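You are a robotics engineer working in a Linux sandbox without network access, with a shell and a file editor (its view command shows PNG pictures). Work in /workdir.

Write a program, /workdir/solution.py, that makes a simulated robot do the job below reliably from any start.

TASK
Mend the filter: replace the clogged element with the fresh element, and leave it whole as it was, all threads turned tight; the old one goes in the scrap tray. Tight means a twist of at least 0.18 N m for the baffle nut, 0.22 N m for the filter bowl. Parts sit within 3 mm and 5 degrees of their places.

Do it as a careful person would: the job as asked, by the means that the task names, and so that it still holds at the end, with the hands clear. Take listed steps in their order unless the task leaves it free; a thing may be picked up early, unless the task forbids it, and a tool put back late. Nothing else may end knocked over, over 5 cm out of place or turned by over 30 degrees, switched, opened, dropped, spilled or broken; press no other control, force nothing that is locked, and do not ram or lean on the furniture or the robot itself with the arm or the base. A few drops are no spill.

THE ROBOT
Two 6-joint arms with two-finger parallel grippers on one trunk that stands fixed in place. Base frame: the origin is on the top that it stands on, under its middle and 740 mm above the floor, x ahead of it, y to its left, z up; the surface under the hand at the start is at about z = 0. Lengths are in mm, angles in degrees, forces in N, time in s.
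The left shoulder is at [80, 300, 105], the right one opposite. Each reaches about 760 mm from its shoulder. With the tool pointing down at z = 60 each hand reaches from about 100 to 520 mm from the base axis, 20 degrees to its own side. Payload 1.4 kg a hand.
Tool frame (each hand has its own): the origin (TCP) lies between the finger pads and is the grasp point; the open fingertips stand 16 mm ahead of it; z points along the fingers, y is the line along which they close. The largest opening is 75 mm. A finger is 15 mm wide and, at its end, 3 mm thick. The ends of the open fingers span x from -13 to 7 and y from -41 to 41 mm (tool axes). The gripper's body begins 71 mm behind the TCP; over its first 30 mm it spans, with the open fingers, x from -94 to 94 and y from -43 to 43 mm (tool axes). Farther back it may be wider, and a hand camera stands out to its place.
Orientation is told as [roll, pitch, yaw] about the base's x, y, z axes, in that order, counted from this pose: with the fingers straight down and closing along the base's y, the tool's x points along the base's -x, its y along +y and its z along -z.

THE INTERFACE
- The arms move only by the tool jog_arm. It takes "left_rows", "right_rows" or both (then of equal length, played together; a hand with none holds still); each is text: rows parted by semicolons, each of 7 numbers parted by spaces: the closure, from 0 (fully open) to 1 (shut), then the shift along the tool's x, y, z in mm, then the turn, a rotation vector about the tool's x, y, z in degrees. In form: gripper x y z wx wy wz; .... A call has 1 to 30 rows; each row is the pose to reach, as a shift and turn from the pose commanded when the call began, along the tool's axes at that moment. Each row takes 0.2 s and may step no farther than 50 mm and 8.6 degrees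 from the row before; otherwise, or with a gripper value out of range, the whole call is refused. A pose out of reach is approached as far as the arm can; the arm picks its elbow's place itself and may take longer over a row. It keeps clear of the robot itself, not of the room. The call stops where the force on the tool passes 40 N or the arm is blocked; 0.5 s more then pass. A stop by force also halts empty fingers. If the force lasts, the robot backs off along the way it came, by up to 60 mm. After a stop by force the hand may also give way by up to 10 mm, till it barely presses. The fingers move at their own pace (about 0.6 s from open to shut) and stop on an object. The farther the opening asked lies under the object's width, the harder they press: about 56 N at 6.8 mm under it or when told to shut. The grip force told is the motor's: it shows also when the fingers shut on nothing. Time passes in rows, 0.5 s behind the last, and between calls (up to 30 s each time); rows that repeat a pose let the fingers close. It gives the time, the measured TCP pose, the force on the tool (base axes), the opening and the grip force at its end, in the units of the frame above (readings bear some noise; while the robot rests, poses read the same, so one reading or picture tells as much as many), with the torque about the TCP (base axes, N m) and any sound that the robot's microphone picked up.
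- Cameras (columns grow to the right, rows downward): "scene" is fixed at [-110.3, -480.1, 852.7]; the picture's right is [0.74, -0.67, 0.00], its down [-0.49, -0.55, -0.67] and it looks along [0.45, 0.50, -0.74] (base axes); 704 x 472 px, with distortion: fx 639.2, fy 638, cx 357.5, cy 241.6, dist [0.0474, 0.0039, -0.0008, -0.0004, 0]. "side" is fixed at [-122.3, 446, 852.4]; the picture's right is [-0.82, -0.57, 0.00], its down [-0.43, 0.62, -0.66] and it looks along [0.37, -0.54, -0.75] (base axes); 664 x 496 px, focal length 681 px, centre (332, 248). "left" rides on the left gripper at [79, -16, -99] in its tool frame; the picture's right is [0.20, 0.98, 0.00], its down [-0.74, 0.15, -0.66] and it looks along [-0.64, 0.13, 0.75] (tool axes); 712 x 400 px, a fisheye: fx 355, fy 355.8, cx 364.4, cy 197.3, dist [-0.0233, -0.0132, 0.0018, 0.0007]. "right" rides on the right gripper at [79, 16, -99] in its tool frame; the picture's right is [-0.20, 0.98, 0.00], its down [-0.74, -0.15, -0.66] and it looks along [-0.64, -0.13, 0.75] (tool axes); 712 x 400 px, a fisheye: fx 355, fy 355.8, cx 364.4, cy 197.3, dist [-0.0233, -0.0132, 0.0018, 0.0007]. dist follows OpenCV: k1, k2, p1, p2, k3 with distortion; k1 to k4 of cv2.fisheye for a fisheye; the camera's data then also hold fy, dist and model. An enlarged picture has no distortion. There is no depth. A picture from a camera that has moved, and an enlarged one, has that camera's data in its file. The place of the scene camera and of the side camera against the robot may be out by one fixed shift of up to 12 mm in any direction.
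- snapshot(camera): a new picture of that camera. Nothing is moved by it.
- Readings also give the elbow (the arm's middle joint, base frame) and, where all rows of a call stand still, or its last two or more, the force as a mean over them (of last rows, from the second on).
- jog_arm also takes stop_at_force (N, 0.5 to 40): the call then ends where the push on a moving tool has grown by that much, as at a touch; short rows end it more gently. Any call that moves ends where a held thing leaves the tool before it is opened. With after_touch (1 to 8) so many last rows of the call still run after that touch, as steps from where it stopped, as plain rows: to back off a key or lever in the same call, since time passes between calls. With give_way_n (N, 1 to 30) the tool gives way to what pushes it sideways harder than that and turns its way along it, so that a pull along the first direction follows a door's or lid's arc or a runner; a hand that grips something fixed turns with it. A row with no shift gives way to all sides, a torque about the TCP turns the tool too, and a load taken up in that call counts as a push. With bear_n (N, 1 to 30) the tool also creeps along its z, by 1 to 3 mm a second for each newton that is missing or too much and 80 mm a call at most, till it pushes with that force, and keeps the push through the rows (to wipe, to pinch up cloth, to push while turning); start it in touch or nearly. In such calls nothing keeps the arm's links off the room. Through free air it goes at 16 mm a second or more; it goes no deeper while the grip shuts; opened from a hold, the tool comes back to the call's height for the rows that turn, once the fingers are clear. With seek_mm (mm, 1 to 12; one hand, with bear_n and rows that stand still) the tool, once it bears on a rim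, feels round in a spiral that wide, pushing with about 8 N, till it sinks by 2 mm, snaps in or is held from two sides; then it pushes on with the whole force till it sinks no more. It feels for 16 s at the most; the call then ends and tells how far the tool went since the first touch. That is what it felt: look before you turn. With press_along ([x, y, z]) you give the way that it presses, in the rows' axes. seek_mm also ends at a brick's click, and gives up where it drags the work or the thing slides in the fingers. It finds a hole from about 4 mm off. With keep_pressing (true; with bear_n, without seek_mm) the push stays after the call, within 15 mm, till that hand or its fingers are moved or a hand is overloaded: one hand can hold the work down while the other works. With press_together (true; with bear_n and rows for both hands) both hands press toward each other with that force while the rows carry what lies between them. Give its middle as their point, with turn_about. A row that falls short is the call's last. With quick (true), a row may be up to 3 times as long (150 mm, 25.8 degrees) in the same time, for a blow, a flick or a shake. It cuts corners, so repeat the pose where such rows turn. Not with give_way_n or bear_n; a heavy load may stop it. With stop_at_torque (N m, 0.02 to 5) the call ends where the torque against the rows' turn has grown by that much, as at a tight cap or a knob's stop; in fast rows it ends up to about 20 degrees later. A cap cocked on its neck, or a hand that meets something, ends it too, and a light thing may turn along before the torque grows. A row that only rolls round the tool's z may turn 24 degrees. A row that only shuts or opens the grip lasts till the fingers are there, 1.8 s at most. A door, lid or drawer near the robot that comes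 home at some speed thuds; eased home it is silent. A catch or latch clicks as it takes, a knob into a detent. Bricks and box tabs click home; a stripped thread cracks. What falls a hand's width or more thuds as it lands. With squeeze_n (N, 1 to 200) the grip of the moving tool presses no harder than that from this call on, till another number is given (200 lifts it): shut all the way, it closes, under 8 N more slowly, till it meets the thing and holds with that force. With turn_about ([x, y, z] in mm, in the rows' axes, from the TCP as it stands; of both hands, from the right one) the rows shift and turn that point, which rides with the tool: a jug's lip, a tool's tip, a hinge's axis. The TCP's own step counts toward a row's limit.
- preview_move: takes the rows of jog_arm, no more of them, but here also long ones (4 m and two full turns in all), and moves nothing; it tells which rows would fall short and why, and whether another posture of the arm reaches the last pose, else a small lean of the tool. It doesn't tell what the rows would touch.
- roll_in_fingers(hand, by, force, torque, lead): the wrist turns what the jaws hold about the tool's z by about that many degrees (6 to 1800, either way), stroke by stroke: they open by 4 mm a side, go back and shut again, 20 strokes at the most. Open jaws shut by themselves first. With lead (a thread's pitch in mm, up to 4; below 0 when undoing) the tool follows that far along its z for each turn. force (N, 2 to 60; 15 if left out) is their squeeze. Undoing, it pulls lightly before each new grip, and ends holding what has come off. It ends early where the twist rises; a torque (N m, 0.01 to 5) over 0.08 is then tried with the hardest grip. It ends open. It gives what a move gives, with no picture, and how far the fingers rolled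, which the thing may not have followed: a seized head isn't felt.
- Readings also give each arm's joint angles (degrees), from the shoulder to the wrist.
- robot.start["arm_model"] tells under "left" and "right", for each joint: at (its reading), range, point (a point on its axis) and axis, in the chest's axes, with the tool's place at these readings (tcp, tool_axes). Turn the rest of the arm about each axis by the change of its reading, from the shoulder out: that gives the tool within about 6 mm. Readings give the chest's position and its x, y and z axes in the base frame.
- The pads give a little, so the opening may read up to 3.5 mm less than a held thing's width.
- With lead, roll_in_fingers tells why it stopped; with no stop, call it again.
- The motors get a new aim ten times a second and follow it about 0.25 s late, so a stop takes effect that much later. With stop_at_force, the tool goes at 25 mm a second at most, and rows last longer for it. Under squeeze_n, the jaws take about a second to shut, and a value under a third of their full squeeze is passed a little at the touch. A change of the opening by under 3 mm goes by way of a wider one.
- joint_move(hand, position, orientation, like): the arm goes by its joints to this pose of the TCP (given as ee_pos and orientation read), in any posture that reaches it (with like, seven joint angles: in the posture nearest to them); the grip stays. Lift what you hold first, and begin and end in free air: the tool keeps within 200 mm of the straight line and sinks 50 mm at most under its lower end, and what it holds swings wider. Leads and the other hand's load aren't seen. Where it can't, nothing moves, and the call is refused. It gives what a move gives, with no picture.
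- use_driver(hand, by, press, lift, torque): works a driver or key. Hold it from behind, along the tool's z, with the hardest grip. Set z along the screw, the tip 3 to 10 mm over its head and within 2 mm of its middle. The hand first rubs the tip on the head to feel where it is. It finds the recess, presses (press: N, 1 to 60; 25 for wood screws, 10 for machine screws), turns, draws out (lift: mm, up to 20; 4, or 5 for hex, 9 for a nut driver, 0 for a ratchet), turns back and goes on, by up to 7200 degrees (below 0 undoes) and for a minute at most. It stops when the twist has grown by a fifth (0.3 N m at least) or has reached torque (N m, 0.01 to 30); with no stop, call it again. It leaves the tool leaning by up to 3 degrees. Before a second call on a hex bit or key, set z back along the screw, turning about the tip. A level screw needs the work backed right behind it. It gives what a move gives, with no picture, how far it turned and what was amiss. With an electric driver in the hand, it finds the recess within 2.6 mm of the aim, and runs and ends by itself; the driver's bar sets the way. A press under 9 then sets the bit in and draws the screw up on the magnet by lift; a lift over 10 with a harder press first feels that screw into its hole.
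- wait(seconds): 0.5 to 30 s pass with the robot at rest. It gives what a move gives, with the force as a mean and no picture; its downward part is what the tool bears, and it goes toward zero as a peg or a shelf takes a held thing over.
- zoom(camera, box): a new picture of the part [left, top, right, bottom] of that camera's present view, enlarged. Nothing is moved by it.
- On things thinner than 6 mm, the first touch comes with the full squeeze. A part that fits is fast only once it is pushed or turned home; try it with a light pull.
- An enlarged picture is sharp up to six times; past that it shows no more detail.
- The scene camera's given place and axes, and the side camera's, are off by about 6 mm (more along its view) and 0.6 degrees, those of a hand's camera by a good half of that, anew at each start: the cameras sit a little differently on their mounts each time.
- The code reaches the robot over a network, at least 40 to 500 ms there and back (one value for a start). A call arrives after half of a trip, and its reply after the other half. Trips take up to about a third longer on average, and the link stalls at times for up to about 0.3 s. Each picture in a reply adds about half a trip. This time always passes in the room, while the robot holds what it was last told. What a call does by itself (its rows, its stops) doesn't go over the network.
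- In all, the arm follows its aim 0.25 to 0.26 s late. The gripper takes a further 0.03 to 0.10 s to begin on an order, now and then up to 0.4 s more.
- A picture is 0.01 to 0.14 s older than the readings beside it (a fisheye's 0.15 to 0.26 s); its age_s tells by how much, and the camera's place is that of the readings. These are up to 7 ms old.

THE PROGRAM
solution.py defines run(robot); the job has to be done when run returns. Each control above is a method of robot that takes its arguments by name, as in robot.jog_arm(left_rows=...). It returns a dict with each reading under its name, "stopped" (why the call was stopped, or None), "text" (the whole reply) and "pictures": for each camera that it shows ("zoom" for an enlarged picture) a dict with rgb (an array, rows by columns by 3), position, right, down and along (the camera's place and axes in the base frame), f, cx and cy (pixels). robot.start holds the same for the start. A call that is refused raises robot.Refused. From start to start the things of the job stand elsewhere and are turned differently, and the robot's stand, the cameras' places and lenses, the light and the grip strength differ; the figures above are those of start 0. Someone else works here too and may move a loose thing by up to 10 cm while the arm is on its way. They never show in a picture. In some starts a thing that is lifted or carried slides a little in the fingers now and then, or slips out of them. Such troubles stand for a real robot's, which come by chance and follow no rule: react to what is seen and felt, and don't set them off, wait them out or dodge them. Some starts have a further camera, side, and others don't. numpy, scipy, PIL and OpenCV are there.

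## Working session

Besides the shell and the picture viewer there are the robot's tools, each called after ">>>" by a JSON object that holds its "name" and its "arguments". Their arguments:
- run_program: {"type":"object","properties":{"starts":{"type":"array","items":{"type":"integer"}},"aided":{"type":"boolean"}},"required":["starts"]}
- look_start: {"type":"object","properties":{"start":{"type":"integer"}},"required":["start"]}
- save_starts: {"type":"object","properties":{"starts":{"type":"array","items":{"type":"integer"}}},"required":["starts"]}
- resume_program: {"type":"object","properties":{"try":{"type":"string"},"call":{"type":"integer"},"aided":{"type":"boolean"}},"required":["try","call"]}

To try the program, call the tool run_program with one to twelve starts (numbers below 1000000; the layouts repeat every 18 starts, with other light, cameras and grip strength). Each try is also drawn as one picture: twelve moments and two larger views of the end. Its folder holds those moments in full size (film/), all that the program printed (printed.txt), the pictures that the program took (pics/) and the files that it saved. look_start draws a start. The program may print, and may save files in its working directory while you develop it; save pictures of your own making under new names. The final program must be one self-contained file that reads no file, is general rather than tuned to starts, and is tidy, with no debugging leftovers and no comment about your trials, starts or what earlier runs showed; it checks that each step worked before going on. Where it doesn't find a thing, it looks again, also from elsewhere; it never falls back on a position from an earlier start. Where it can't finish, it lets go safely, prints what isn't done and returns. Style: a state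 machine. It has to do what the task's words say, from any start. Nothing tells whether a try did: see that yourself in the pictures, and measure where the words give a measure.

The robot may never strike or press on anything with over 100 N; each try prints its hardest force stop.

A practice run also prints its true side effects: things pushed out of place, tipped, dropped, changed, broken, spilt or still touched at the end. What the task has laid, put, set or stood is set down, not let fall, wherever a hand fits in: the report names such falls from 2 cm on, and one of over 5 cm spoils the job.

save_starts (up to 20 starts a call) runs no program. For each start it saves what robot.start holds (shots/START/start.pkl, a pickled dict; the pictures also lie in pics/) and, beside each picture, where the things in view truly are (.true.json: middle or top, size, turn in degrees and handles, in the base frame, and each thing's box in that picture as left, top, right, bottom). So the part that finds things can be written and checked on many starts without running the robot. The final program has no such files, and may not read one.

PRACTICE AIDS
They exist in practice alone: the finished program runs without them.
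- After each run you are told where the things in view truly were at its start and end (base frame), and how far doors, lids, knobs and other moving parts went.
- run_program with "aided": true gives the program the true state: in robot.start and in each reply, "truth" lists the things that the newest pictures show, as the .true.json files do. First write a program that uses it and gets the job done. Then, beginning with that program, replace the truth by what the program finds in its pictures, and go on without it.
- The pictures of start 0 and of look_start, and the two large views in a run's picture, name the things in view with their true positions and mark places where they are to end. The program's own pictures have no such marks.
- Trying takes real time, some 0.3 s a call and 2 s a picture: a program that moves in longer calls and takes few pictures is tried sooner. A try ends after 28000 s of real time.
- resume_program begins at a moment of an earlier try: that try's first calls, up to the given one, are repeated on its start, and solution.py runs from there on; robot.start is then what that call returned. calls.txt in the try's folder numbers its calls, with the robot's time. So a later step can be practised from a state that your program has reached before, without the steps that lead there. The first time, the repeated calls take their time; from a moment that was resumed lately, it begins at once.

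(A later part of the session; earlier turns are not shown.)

View /workdir/pics/a.png

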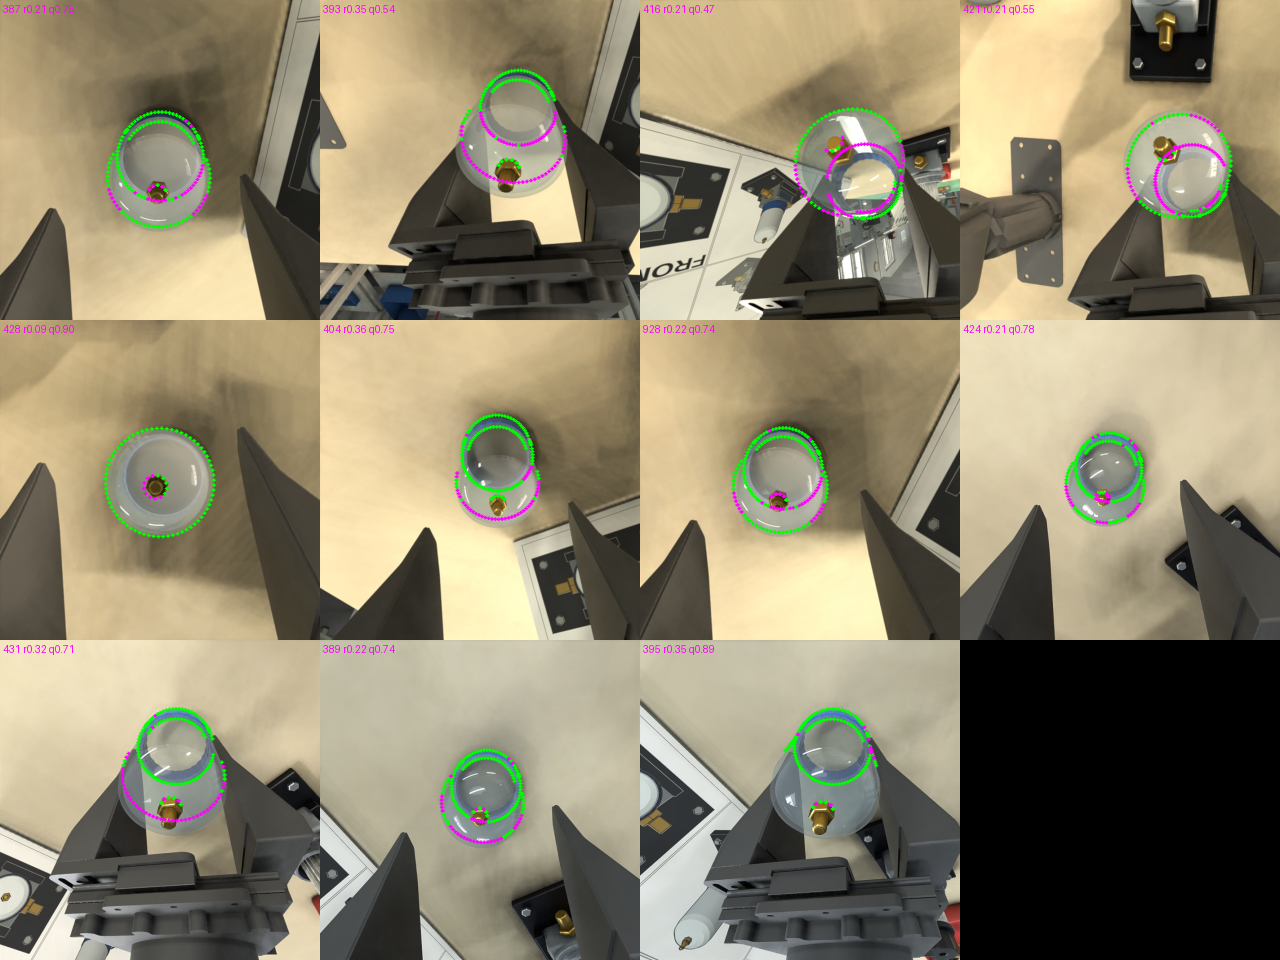

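```bash
cd /workdir/dev; ls; wc -l src/*.py
```

```text
b1.py
b2.py
b3.py
build.sh
bundle.py
core.py
core_dbg.py
dbg.py
e1.py
e10.py
e11.py
e12.py
e13.py
e14.py
e15.py
e16.py
e17.py
e2.py
e3.py
e4.py
e5.py
e6.py
e7.py
e8.py
e9.py
ed.py
fing.py
fit.py
fits5.pkl
geo_views.pkl
kin.py
lay.py
lg.sh
lib0.py
lib1.py
m0.txt
m1.txt
m2.txt
mk.sh
mock.py
mont.py
o2.txt
off.py
ov.py
p1.py
p2.py
p3.py
p4.py
p5.py
p6.py
rep.py
shape.py
sl.sh
src
src_028
src_030
src_033
t1.py
t10.py
t11.py
t12.py
t13.py
t14.py
t2.py
t20.py
t21.py
t22.py
t23.py
t24.py
t25.py
t26.py
t3.py
t30.py
t31.py
t32.py
t33.py
t34.py
t35.py
t36.py
t37.py
t38.py
t39.py
t4.py
t40.py
t5.py
t6.py
t7.py
t8.py
t9.py
trace.py
tru.py
vis.py
x1.py
x2.py
x3.py
  146 src/01_geometry.py
  226 src/02_vision.py
  212 src/03_things.py
  307 src/04_arm.py
  343 src/05_scene.py
  583 src/06_job.py
 1817 total
```

```bash
cd /workdir/dev; cat src/01_geometry.py; cat src/02_*.py
```

```text
"""Replace the clogged element of an air filter with the fresh one.

Bowl and baffle nut are unscrewed and set aside, the clogged element goes in the scrap tray,
the fresh one onto the stem, and nut and bowl are screwed back on to a measured torque.
The joint readings are too coarse for this, so each hand learns its own errors from pictures
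of the filter. Lengths are in mm, angles in degrees, and poses are 4 x 4 matrices.
"""
import re
from collections import Counter, defaultdict, namedtuple
from dataclasses import dataclass
from enum import Enum
from functools import partial
from itertools import combinations, product

import cv2
import numpy as np
from scipy.ndimage import map_coordinates, maximum_filter
from scipy.spatial.transform import Rotation

X, Y, Z = np.eye(3)
FINGERS_DOWN = np.diag([-1.0, 1.0, -1.0])
FULL_OPENING = 75.0
FINGERTIP = 16.0
PAD = 10.0  # how far ahead of the TCP the pads bear


class Setback(Exception):
    """A step did not work; it may work when tried again."""


class NoWay(Setback):
    """No hand can get to where it is needed."""


class Obstacle(Setback):
    """A hand has met something where nothing was thought to be."""


# ---------------------------------------------------------------- geometry

def unit(v):
    return v / np.maximum(np.linalg.norm(v, axis=-1, keepdims=True), 1e-9)


def heading(degrees):
    """Level unit vectors that point the given ways."""
    a = np.radians(degrees)
    return np.stack([np.cos(a), np.sin(a), np.zeros_like(a)], -1)


def bearing(v):
    return np.degrees(np.arctan2(v[..., 1], v[..., 0]))


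def wrapped(degrees):
    return (degrees + 180) % 360 - 180


def rotation(turn):
    """Rotation matrices from rotation vectors."""
    turn = np.asarray(turn, float)
    return Rotation.from_rotvec(np.radians(turn).reshape(-1, 3)).as_matrix().reshape(turn.shape + (3,))


def turn_of(matrix):
    """Rotation vectors of rotation matrices or poses."""
    turn = Rotation.from_matrix(matrix[..., :3, :3].reshape(-1, 3, 3)).as_rotvec()
    return np.degrees(turn).reshape(matrix.shape[:-2] + (3,))


def pose(position=(0, 0, 0), axes=np.eye(3)):
    position = np.asarray(position, float)
    out = np.zeros(np.broadcast_shapes(position.shape[:-1], axes.shape[:-2]) + (4, 4))
    out[..., :3, :3], out[..., :3, 3], out[..., 3, 3] = axes, position, 1
    return out


def upright(position, yaw=0.0):
    return pose(position, rotation(np.multiply.outer(yaw, Z)))


def tool_pose(position, yaw, tilt=0.0):
    """The tool with its camera looking toward yaw and its fingers leaning that way by tilt."""
    return upright(position, yaw) @ pose(axes=rotation(-tilt * Y) @ FINGERS_DOWN)


def yaw_of(tool):
    return bearing(tool[..., :3, 1]) - 90


def tilt_of(tool):
    return np.degrees(np.arctan2(tool[:3, 2] @ heading(yaw_of(tool)), -tool[2, 2]))


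def raised(frame, height):
    return pose(np.multiply.outer(height, Z)) @ frame


def apply(frame, points):
    """Points given in a frame (or in each of many), told in the frame's parent."""
    return np.asarray(points, float) @ frame[..., :3, :3].swapaxes(-1, -2) + frame[..., None, :3, 3]


def displacement(change, pivot):
    """The rigid motion that shifts a pivot by change[:3] and turns about it by change[3:]."""
    change = np.asarray(change, float)
    return pose(pivot + change[..., :3], rotation(change[..., 3:])) @ pose(-np.asarray(pivot, float))


def difference(to, start):
    """Shift and turn, in the parent's axes, from one pose to another."""
    return np.concatenate([to[..., :3, 3] - start[..., :3, 3], turn_of(to @ np.linalg.inv(start))], -1)


def slant(frame):
    """The angle between a frame's z axis and the vertical."""
    return np.degrees(np.arccos(np.clip(frame[2, 2], -1, 1)))


def grid(*axes):
    return np.array(list(product(*axes)), float)


def span(reach, step):
    return np.arange(-round(reach / step), round(reach / step) + 1) * step


def cylinder(radius, low, high):
    """The signed distance function of an upright cylinder."""
    def distance(p):
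        return outside(np.hypot(p[..., 0], p[..., 1]) - radius, np.maximum(low - p[..., 2], p[..., 2] - high))
    return distance


def block(half_x, half_y, low, high):
    """The signed distance function of an upright block."""
    def distance(p):
        return outside(outside(np.abs(p[..., 0]) - half_x, np.abs(p[..., 1]) - half_y),
                       np.maximum(low - p[..., 2], p[..., 2] - high))
    return distance


def outside(a, b):
    return np.hypot(np.maximum(a, 0), np.maximum(b, 0)) + np.minimum(np.maximum(a, b), 0)


# ---------------------------------------------------------------- pictures

DARK, BRIGHT, PALE, WHITE, BLUE, BRASS, GOLD, RED, EITHER = range(9)
TABLE_COLOUR = np.array([180.0, 160.0, 126.0])
AREA_STEP = 3.0
WORK_AREA = np.stack(np.meshgrid(np.arange(-20, 560, AREA_STEP), span(480, AREA_STEP), 0.0), -1)[:, :, 0]

Fit = namedtuple("Fit", "frame change spread quality count")


def ramp(values, none, full):
    return np.clip((values - none) / (full - none), 0, 1)


def camera_frame(picture):
    axes = np.array([picture["right"], picture["down"], picture["along"]], float).T
    return pose(picture["position"], Rotation.from_matrix(axes).as_matrix())


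class View:
    """A picture with the place and lens of its camera, split into one layer for each kind of surface."""

    def __init__(self, picture, frame, gain=None):
        self.frame = frame
        self.size = np.array(picture["rgb"].shape[1::-1])
        self.focal = np.array([picture["f"], picture.get("fy", picture["f"])], float)
        self.centre = np.array([picture["cx"], picture["cy"]], float)
        self.fisheye = picture.get("model") == "fisheye"
        self.distortion = np.array(picture.get("dist", np.zeros(5)), float)
        self.gain = self.white_balance(picture["rgb"]) if gain is None else gain
        rgb = cv2.GaussianBlur((picture["rgb"] * self.gain).astype(np.float32), (0, 0), 0.8)
        red, green, blue = rgb.transpose(2, 0, 1)
        level = rgb.mean(2)
        light = np.sqrt(level / 255)
        warmth, redness = (red - blue) / (level + 25), (red - green) / (level + 25)
        self.stains = {"white": ramp(warmth, 0.28, 0.15) * ramp(light, 0.45, 0.55),
                       "black": ramp(light, 0.6, 0.48),
                       "brown": ramp(light, 0.68, 0.56) * ramp(warmth, 0.15, 0.3) * ramp(redness, 0.65, 0.5),
                       "blue": ramp(warmth, -0.1, -0.3),
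                       "red": ramp(redness, 0.35, 0.55)}
        self.layers = np.stack([-light, np.sqrt(blue / 255), -np.clip(warmth, 0.05, 0.4),
                                0.3 * ramp(warmth, 0.35, 0.05) * ramp(light, 0.3, 0.65),
                                0.6 * np.clip(-warmth, -0.2, 0.55), np.clip(red - blue, 10, 60) / 150,
                                0.5 * np.clip(warmth, 0.33, 0.75), 0.4 * np.clip(redness, 0.25, 0.9), light])

    @property
    def eye(self):
        return self.frame[:3, 3]

    def white_balance(self, rgb):
        """The gains that give the table, the commonest surface in front of the robot, its usual colour."""
        pixels = grid(*(range(0, size, 4) for size in self.size)).astype(int)
        places = self.on_level(pixels, 0)
        pixels = pixels[self.shows(pixels) & (np.abs(places - 230 * X) < [160, 420, np.inf]).all(1)]
        colours = cv2.blur(rgb, (5, 5))[pixels[:, 1], pixels[:, 0]].astype(float)
        colours = colours[(colours.min(1) > 35) & (colours.max(1) < 250)]
        if len(colours) < 100:
            return np.ones(3)
        tints = np.log(colours[:, [0, 2]] / colours[:, [1]])
        centre = np.median(tints[np.argsort(tints @ [-1, 1])[:len(tints) * 2 // 3]], 0)
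        for _ in range(3):
            weights = np.exp(-0.5 * ((tints - centre) ** 2).sum(1) / 0.05 ** 2) + 1e-12
            centre = weights @ tints / weights.sum()
        return TABLE_COLOUR / (weights @ colours / weights.sum())

    def project(self, points):
        local = (points - self.eye) @ self.frame[:3, :3]
        k = self.distortion
        if self.fisheye:
            off_axis = np.maximum(np.hypot(local[..., 0], local[..., 1]), 1e-9)
            angle = np.arctan2(off_axis, local[..., 2])
            bent = np.where(angle < 1.3, angle * np.polyval([*k[::-1], 1], angle ** 2), angle)
            flat = local[..., :2] * (bent / off_axis)[..., None]
        else:
            flat = local[..., :2] / np.maximum(local[..., 2:], 1e-3)
            squared = np.minimum((flat ** 2).sum(-1, keepdims=True), 1.0)
            flat = flat * (1 + squared * (k[0] + squared * k[1]))
        return flat * self.focal + self.centre

    def on_level(self, pixels, height):
        """Where the rays through pixels meet a level plane."""
        lens = np.array([[self.focal[0], 0, self.centre[0]], [0, self.focal[1], self.centre[1]], [0, 0, 1]])
        undistort = cv2.fisheye.undistortPoints if self.fisheye else cv2.undistortPoints
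        flat = undistort(np.asarray(pixels, float).reshape(-1, 1, 2), lens, self.distortion)[:, 0]
        rays = np.c_[flat, np.ones(len(flat))] @ self.frame[:3, :3].T
        return self.eye + rays * (height - self.eye[2]) / np.minimum(rays[:, 2:], -1e-3)

    def shows(self, pixels):
        inside = ((pixels > 3) & (pixels < self.size - 4)).all(-1)
        return inside & (np.linalg.norm(pixels - self.centre, axis=-1) < 335) if self.fisheye else inside

    def pixels_per_mm(self, point):
        return self.focal[0] / np.linalg.norm(point - self.eye)

    def blobs(self, colour, height, radius):
        """Places on the table over which a patch of a colour and size seems to lie, the clearest first."""
        spots = WORK_AREA + height * Z
        pixels = self.project(spots).astype(np.float32)
        plan = cv2.remap(self.stains[colour], pixels, None, cv2.INTER_LINEAR) * self.shows(pixels)
        blur = 0.7 * radius / AREA_STEP
        clearness = cv2.GaussianBlur(plan, (0, 0), blur) - cv2.GaussianBlur(plan, (0, 0), 2 * blur)
        peaks = (clearness == maximum_filter(clearness, int(2 * blur) + 1)) & (clearness > 0.08)
        return WORK_AREA[peaks][np.argsort(-clearness[peaks])]


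# An edge sample is a row of ten numbers: its point, its direction, the way out of the surface
# that it bounds, and the layer in which that surface is brighter than what lies outside it.
# In the layer EITHER, either side may be the brighter one.

def edge_samples(points, along, outward, layer):
    shape = np.shape(points)
    return np.c_[points, np.broadcast_to(along, shape), np.broadcast_to(outward, shape), np.full(shape[0], layer)]


def line(start, end, outward, layer, step=3.0):
    start, end = np.array(start, float), np.array(end, float)
    count = max(2, int(np.linalg.norm(end - start) / step))
    return edge_samples(start + np.outer(np.arange(count) + 0.5, end - start) / count, unit(end - start), outward, layer)


def circle(radius, height, layer, facing=0.0):
    count = max(12, int(2.5 * radius))
    outward = heading(np.arange(count) * 360 / count)
    return edge_samples(radius * outward + height * Z, np.cross(Z, outward), outward + facing * Z, layer)


def flanks(radius, low, high, layer, eye):
    """The two straight sides of a cylinder as seen from a point."""
    aside = np.degrees(np.arccos(min(radius / max(np.hypot(*eye[:2]), 1e-6), 1)))
    return np.concatenate([line(radius * out + low * Z, radius * out + high * Z, out, layer, 2.5)
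                           for out in heading(bearing(eye) + np.array([aside, -aside]))])


def end_rim(radius, height, facing, layer, eye):
    """The half of a cylinder's end that belongs to its outline as seen from a point."""
    rim = circle(radius, height, layer, facing)
    near = ((eye - rim[:, :3])[:, :2] * rim[:, :2]).sum(1) > 0
    return rim[near != ((eye[2] - height) * facing > 0)]


def moved_edges(frame, edges):
    axes = frame[:3, :3].T
    return np.c_[apply(frame, edges[:, :3]), edges[:, 3:6] @ axes, edges[:, 6:9] @ axes, edges[:, 9]]


def unhidden(edges, eye, distance):
    """The edge samples that no solid, given by its signed distance function, hides from the eye."""
    toward = unit(eye - edges[:, :3])[:, None]
    rays = np.concatenate([edges[:, None, :3] + toward * np.r_[3:40:2.0, 40:160:4.0][:, None],
                           eye - toward * np.arange(50, 130, 4.0)[:, None]], 1)
    ahead = ((rays - edges[:, None, :3]) * toward).sum(-1) > 2
    return edges[((distance(rays) > -0.7) | ~ahead).all(1)]


def edges_in_picture(view, edges, motion=np.eye(4)):
    """The pixels of edge samples, and the outward normals there, after each of some motions."""
    pixels, along, outward = (view.project(apply(motion, edges[:, :3] + 0.2 * way))
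                              for way in (0, edges[:, 3:6], edges[:, 6:9]))
    normals = unit(along - pixels)[..., ::-1] * [1, -1]
    return pixels, normals * np.sign((normals * (outward - pixels)).sum(-1, keepdims=True))


def contrasts(view, edges, motions, step):
    """The mean contrast that edge samples meet after each of some motions, which lie a step apart."""
    blur = max(1.0, 0.6 * step * view.pixels_per_mm(edges[:, :3].mean(0)))
    used, layer = np.unique(edges[:, 9].astype(int), return_inverse=True)
    layers = np.stack([cv2.GaussianBlur(view.layers[i], (0, 0), blur) for i in used])
    pixels, normals = edges_in_picture(view, edges, motions)
    sides = [np.clip(np.rint(pixels + way * 1.3 * blur * normals), 0, view.size - 1).astype(int) for way in (-1, 1)]
    inner, outer = (layers[layer, side[..., 1], side[..., 0]] for side in sides)
    drop = np.where(edges[:, 9] == EITHER, np.abs(inner - outer) - 0.02, inner - outer)
    return (np.clip(drop, -0.1, 0.1) * view.shows(pixels)).mean(1)


def nearest_steps(view, layer, pixels, normals, reach):
    """How far along each normal the picture steps down, and by how much."""
    offsets = np.arange(-np.ceil(reach) - 1.5, np.ceil(reach) + 1.6, 0.5)
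    profile = 0
    for aside in (-1, 0, 1):
        spots = (pixels + aside * normals[:, ::-1] * [-1, 1])[:, None] + normals[:, None] * offsets[:, None]
        where = [np.broadcast_to(layer[:, None], spots.shape[:2]), spots[..., 1], spots[..., 0]]
        profile = profile + map_coordinates(view.layers, where, order=1, mode="nearest") / 3
    drop, offsets = profile[:, :-4] - profile[:, 4:], offsets[2:-2]
    drop[layer == EITHER] = np.abs(drop[layer == EITHER])
    peak = np.clip((drop * np.exp(-0.5 * (offsets / (1.2 * reach)) ** 2)).argmax(1), 1, len(offsets) - 2)
    before, at, after = (drop[np.arange(len(drop)), peak + i] for i in (-1, 0, 1))
    between = np.clip(0.5 * (before - after) / np.minimum(before - 2 * at + after, -1e-6), -1, 1)
    return offsets[peak] + 0.5 * between, at


def fit_edges(view, edges_at, frame, spread, pivot, guess=np.zeros(6), reaches=(4.0, 2.5, 1.6, 1.0, 0.8)):
    """Displace a thing until its edges lie on those of the picture, sought ever nearer to them.

    edges_at(frame) gives the edges to be seen of the thing in a pose; spread is the covariance
    that its displacement about the pivot is thought to have. The result's quality is the share
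    of the edge samples that were met.
    """
    change, belief = np.array(guess, float), np.linalg.inv(spread)
    nudges = np.r_[np.zeros((1, 6)), 0.01 * np.eye(6)]
    for reach_mm in reaches:
        motion = displacement(change, pivot)
        edges = edges_at(motion @ frame)
        edges = edges[view.shows(view.project(edges[:, :3]))]
        if len(edges) < 10:
            return Fit(frame, change, spread, 0.0, 0)
        scale = view.pixels_per_mm(edges[:, :3].mean(0))
        reach = max(2.0, reach_mm * scale)
        pixels, normals = edges_in_picture(view, edges)
        offsets, strength = nearest_steps(view, edges[:, 9].astype(int), pixels, normals, reach)
        targets = pixels + normals * offsets[:, None]
        points = apply(np.linalg.inv(motion), edges[:, :3])
        tolerance, noise = max(0.8, reach / 2.2), np.hypot(1.5, 0.5 * scale)
        for _ in range(4):
            misses = ((view.project(apply(displacement(change + nudges, pivot), points)) - targets) * normals).sum(-1)
            slopes = (misses[1:] - misses[0]).T / 0.01
            weights = np.clip(strength / 0.05, 0, 1) / (1 + (misses[0] / tolerance) ** 2) ** 2 / noise ** 2
            information = slopes.T @ (slopes * weights[:, None]) + belief
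            change = change - np.linalg.solve(information, slopes.T @ (weights * misses[0]) + belief @ change)
    met = (np.abs(misses[0]) < max(1.0, 0.55 * scale)) & (strength > 0.02 * min(1.0, 3 / scale))
    return Fit(displacement(change, pivot) @ frame, change, np.linalg.inv(information), met.mean(), int(met.sum()))


def spread_of(*deviations):
    return np.diag(np.square(deviations))
```

```bash
cd /workdir/dev; cat src/03_*.py
```

```text
# ---------------------------------------------------------------- things
# Each thing is described in a frame at the middle of its foot, z up.

Blob = namedtuple("Blob", "colour height radius")
# A way to rest on the table: the slant of the axis, the height of the middle, and the turns that look different.
Rest = namedtuple("Rest", "slant level yaws")


class Thread(namedtuple("Thread", "pitch length torque")):
    @property
    def whole(self):
        """The turn from its first catch to its seat."""
        return 360 * self.length / self.pitch


@dataclass(eq=False)
class Thing:
    """Something on the table: its solids, how it looks, and its pose if that is known."""
    name: str
    solids: list
    edges: object = None     # gives the edge samples that an eye at some point would see
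    blob: Blob = None        # the patch of colour by which it is first spotted
    rests: tuple = (Rest(0, 0, np.arange(-90, 90, 6.0)),)
    height: float = 0.0
    frame: np.ndarray = None

    @property
    def middle(self):
        return apply(self.frame, [self.height / 2 * Z])[0]

    def resting(self, rest, middle, yaw):
        """Its pose when it rests in some way with its middle at a point."""
        return upright(middle, yaw) @ pose(axes=rotation(rest.slant * Y)) @ pose(-self.height / 2 * Z)

    def own_distance(self, points):
        return np.minimum.reduce([solid(points) for solid in self.solids])

    def distance(self, points):
        return self.own_distance((points - self.frame[:3, 3]) @ self.frame[:3, :3])


@dataclass(eq=False)
class Part(Thing):
    """A round part of the filter that the hands take up."""
    radius: float = 0.0
    grip: float = 0.0        # the TCP's height over its foot when it is gripped
    width: float = 0.0       # the opening read when it is gripped
    waist: tuple = ()        # the height and the width at which it is gripped when it has fallen over
    squeeze: float = 0.0
    seat: float = 0.0        # its foot's height when it is home on the filter
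    clear: float = 0.0       # its foot's height when it is lifted clear of the filter
    thread: Thread = None
    reversible: bool = False  # its two ends are alike
    mounted: bool = False
    backed_off: float = 0.0  # how far it is turned back from its seat

    @property
    def fallen(self):
        return slant(self.frame) > 45

    @property
    def opening(self):
        return min(self.width + 26, FULL_OPENING)

    @property
    def lift(self):
        """How far over its grip the open fingers are well clear of it."""
        return max(self.height - self.grip + FINGERTIP + (0 if self.mounted else 10), 45)

    @property
    def level(self):
        """Its foot's height on the filter."""
        if not self.thread:
            return self.seat
        return self.seat + np.clip(self.backed_off / 360 * self.thread.pitch, 0, self.thread.length)

    def hold(self, tilt):
        """The tool's pose in its frame when fingers that lean by tilt grip it."""
        corner_dip = 0.12 * max(abs(tilt) - 14, 0)
        return tool_pose((self.grip - PAD + corner_dip) * Z, 0.0, tilt) @ pose(-PAD * Z)

    def alike_frames(self):
        """The frames that describe its pose equally well."""
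        end_for_end = displacement([0, 0, 0, 180, 0, 0], self.height / 2 * Z)
        return [self.frame, self.frame @ end_for_end] if self.reversible else [self.frame]

    def skin(self):
        """Points all over it."""
        rim = self.radius * heading(np.arange(0, 360, 30.0))
        return np.concatenate([rim + level * Z for level in np.linspace(0, self.height, 4)] + [[0 * Z]])


def filter_edges(eye):
    """The base plate, its four bolt heads and the two brass ports."""
    edges = []
    for out, along, half, length in ((X, Y, 43.0, 67), (-X, Y, 43.0, 67), (Y, X, 68.1, 42), (-Y, X, 68.1, 42)):
        ahead, up = unit(np.array([eye @ out - half, eye[2] - 5]))
        if not 0.03 < ahead < 0.5:  # seen at a grazing angle, the edge melts into its shadow
            middle = out * (half + 1.5 * up) + Z * ((1.5 if ahead > 0.03 else 8.5) - 1.5 * ahead)
            edges.append(line(middle - length * along, middle + length * along, out, DARK, 3.9))
    corners = 5.5 * heading(np.arange(7) * 60.0)
    for bolt in grid([-33, 33], [-58, 58], [14.5]):
        edges += [line(bolt + a, bolt + b, a + b, BRIGHT) for a, b in zip(corners, corners[1:])]
    along_y = pose(28.3 * Z, rotation(-90 * X))
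    for low in (-51, 39):
        edges.append(moved_edges(along_y, flanks(5.8, low, low + 12, BRASS, apply(np.linalg.inv(along_y), [eye])[0])))
    return np.concatenate(edges)


def ring_edges(eye):
    """The blue ring at the foot of the bowl."""
    return np.concatenate([end_rim(28.8, 0.2, -1, BLUE, eye), flanks(29.0, 1, 17, BLUE, eye)])


def whole_filter_edges(eye):
    return np.concatenate([filter_edges(eye), moved_edges(pose(50 * Z), ring_edges(eye))])


def bowl_edges(eye):
    """The ring, which shows all round through the dome, the dome's outline and the brass drain on top."""
    aside, above = np.hypot(*eye[:2]), eye[2] - 62
    if aside < 0.25 * above:  # from straight above, the dome hides the ring
        return np.concatenate([circle(27.9, 62, PALE), circle(5.2, 85, GOLD)])
    dome = end_rim(27.9, 63, 1, PALE, eye) if aside < 0.6 * above else flanks(27.8, 30, 62, PALE, eye)
    bore = end_rim(24.5, 16.1, -1, BLUE, eye) * [1, 1, 1, 1, 1, 1, -1, -1, -1, 1]
    drain = end_rim(4.5, 85, -1, GOLD, eye)
    return np.concatenate([ring_edges(eye), end_rim(28.9, 17.2, 1, BLUE, eye), bore, dome, drain, drain])


def nut_edges(eye):
    outline = np.concatenate([end_rim(17, 0.2, -1, DARK, eye), end_rim(17, 3.5, 1, DARK, eye),
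                              flanks(12.3, 5, 16, DARK, eye), end_rim(12.5, 17.2, 1, DARK, eye)])
    # Black does not show against black: keep only what stands against the background.
    behind = outline[:, None, :3] + unit(outline[:, :3] - eye)[:, None] * np.arange(2, 40.0)[:, None]
    body = np.minimum(cylinder(17, 0, 4)(behind), cylinder(12.3, 0, 18)(behind))
    return np.concatenate([outline[(body > -0.5).all(1)], circle(3.2, 17.6 if eye[2] > 9 else 0.2, EITHER)])


def element_edges(eye, layer):
    """The outline of a filter element, and the end that faces the eye with its hole."""
    edges = [flanks(14.7, 3, 37, layer, eye)]
    for height, facing in ((0.5, -1), (39.5, 1)):
        if (eye[2] - height) * facing > 0.3 * np.hypot(*eye[:2]):
            edges += [circle(14.9, height, EITHER), circle(8.0, height - 0.5 * facing, EITHER)]
        else:
            edges.append(end_rim(15, height, facing, layer, eye))
    return np.concatenate(edges)


def tray_edges(eye):
    edges = []
    for out, along, half, length in ((X, Y, 55, 58), (-X, Y, 55, 58), (Y, X, 70, 43), (-Y, X, 70, 43)):
        middle = out * half + Z * (2 if eye @ out > half else 24)
        edges.append(line(middle - length * along, middle + length * along, out, RED, 5.0))
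    return np.concatenate(edges)


BOARD_FOOT, BOARD_TOP = np.array([-96.0, 0, 0]), np.array([48.0, 0, 263])


def board_distance(points):
    """The leaflet's board leans back over its base; the space under it counts as solid."""
    facing = unit(np.cross(BOARD_TOP - BOARD_FOOT, Y))
    return np.maximum((points - BOARD_FOOT) @ facing, block(97, 210, -50, 265)(points))


def leaflet_edges(eye=None):
    """The board's outline: paler than the table and, higher up, brighter than the room."""
    up, middle = BOARD_TOP - BOARD_FOOT, (BOARD_FOOT + BOARD_TOP) / 2
    edges = [line(BOARD_FOOT - 210 * Y, BOARD_FOOT + 210 * Y, -X, PALE, 18),
             line(BOARD_TOP - 210 * Y, BOARD_TOP + 210 * Y, up, BRIGHT, 25)]
    for side in (-210 * Y, 210 * Y):
        edges += [line(BOARD_FOOT + side, middle + side, side, PALE, 30), line(middle + side, BOARD_TOP + side, side, BRIGHT, 30)]
    edges = np.concatenate(edges)
    edges[:, 6:9] = unit(edges[:, 6:9])
    return edges


def make_filter():
    solids = [block(45, 70, 0, 10), block(36, 30, 0, 24), block(28, 28, 0, 44), block(6, 53, 22, 34),
              block(10, 36, 18, 38), cylinder(29.5, 44, 50), cylinder(24, 50, 60), cylinder(3, 50, 100)]
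    return Thing("filter", solids, filter_edges, Blob("blue", 62, 28))


def make_tray():
    solids = [block(55, 70, 0, 4), lambda p: np.maximum(block(55, 70, 0, 25)(p), -block(49, 64, -50, 99)(p))]
    return Thing("scrap tray", solids, tray_edges, Blob("red", 12, 50))


def make_bowl():
    solids = [cylinder(29, 0, 18), cylinder(28, 0, 80), cylinder(6, 0, 97)]
    rests = Rest(0, 48.5, np.zeros(1)), Rest(91, 28.3, np.arange(0, 360, 15.0))
    return Part("filter bowl", solids, bowl_edges, Blob("blue", 12, 28), rests, height=97, radius=29,
                grip=39, width=55, waist=(29, 55), squeeze=30, seat=50, clear=116,
                thread=Thread(pitch=2.0, length=6.0, torque=0.38), mounted=True)


def make_nut():
    solids = [cylinder(17, 0, 4), cylinder(12.3, 0, 18)]
    rests = Rest(0, 9, np.zeros(1)), Rest(108, 14.5, np.arange(0, 360, 20.0)), Rest(180, 9, np.zeros(1))
    return Part("baffle nut", solids, nut_edges, Blob("black", 8, 16), rests, height=18, radius=17,
                grip=23.5, width=24.4, waist=(2, 33.5), squeeze=25, seat=90, clear=108,
                thread=Thread(pitch=1.0, length=6.0, torque=0.34), mounted=True)


def make_element(name, colour, layer, mounted):
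    rests = Rest(0, 20, np.zeros(1)), Rest(90, 15, np.arange(0, 180, 15.0))
    return Part(name, [cylinder(14.6, 0, 40)], lambda eye: element_edges(eye, layer), Blob(colour, 22, 16), rests,
                height=40, radius=15, grip=32, width=29, waist=(22, 29), squeeze=18, seat=50, clear=108,
                reversible=True, mounted=mounted)
```

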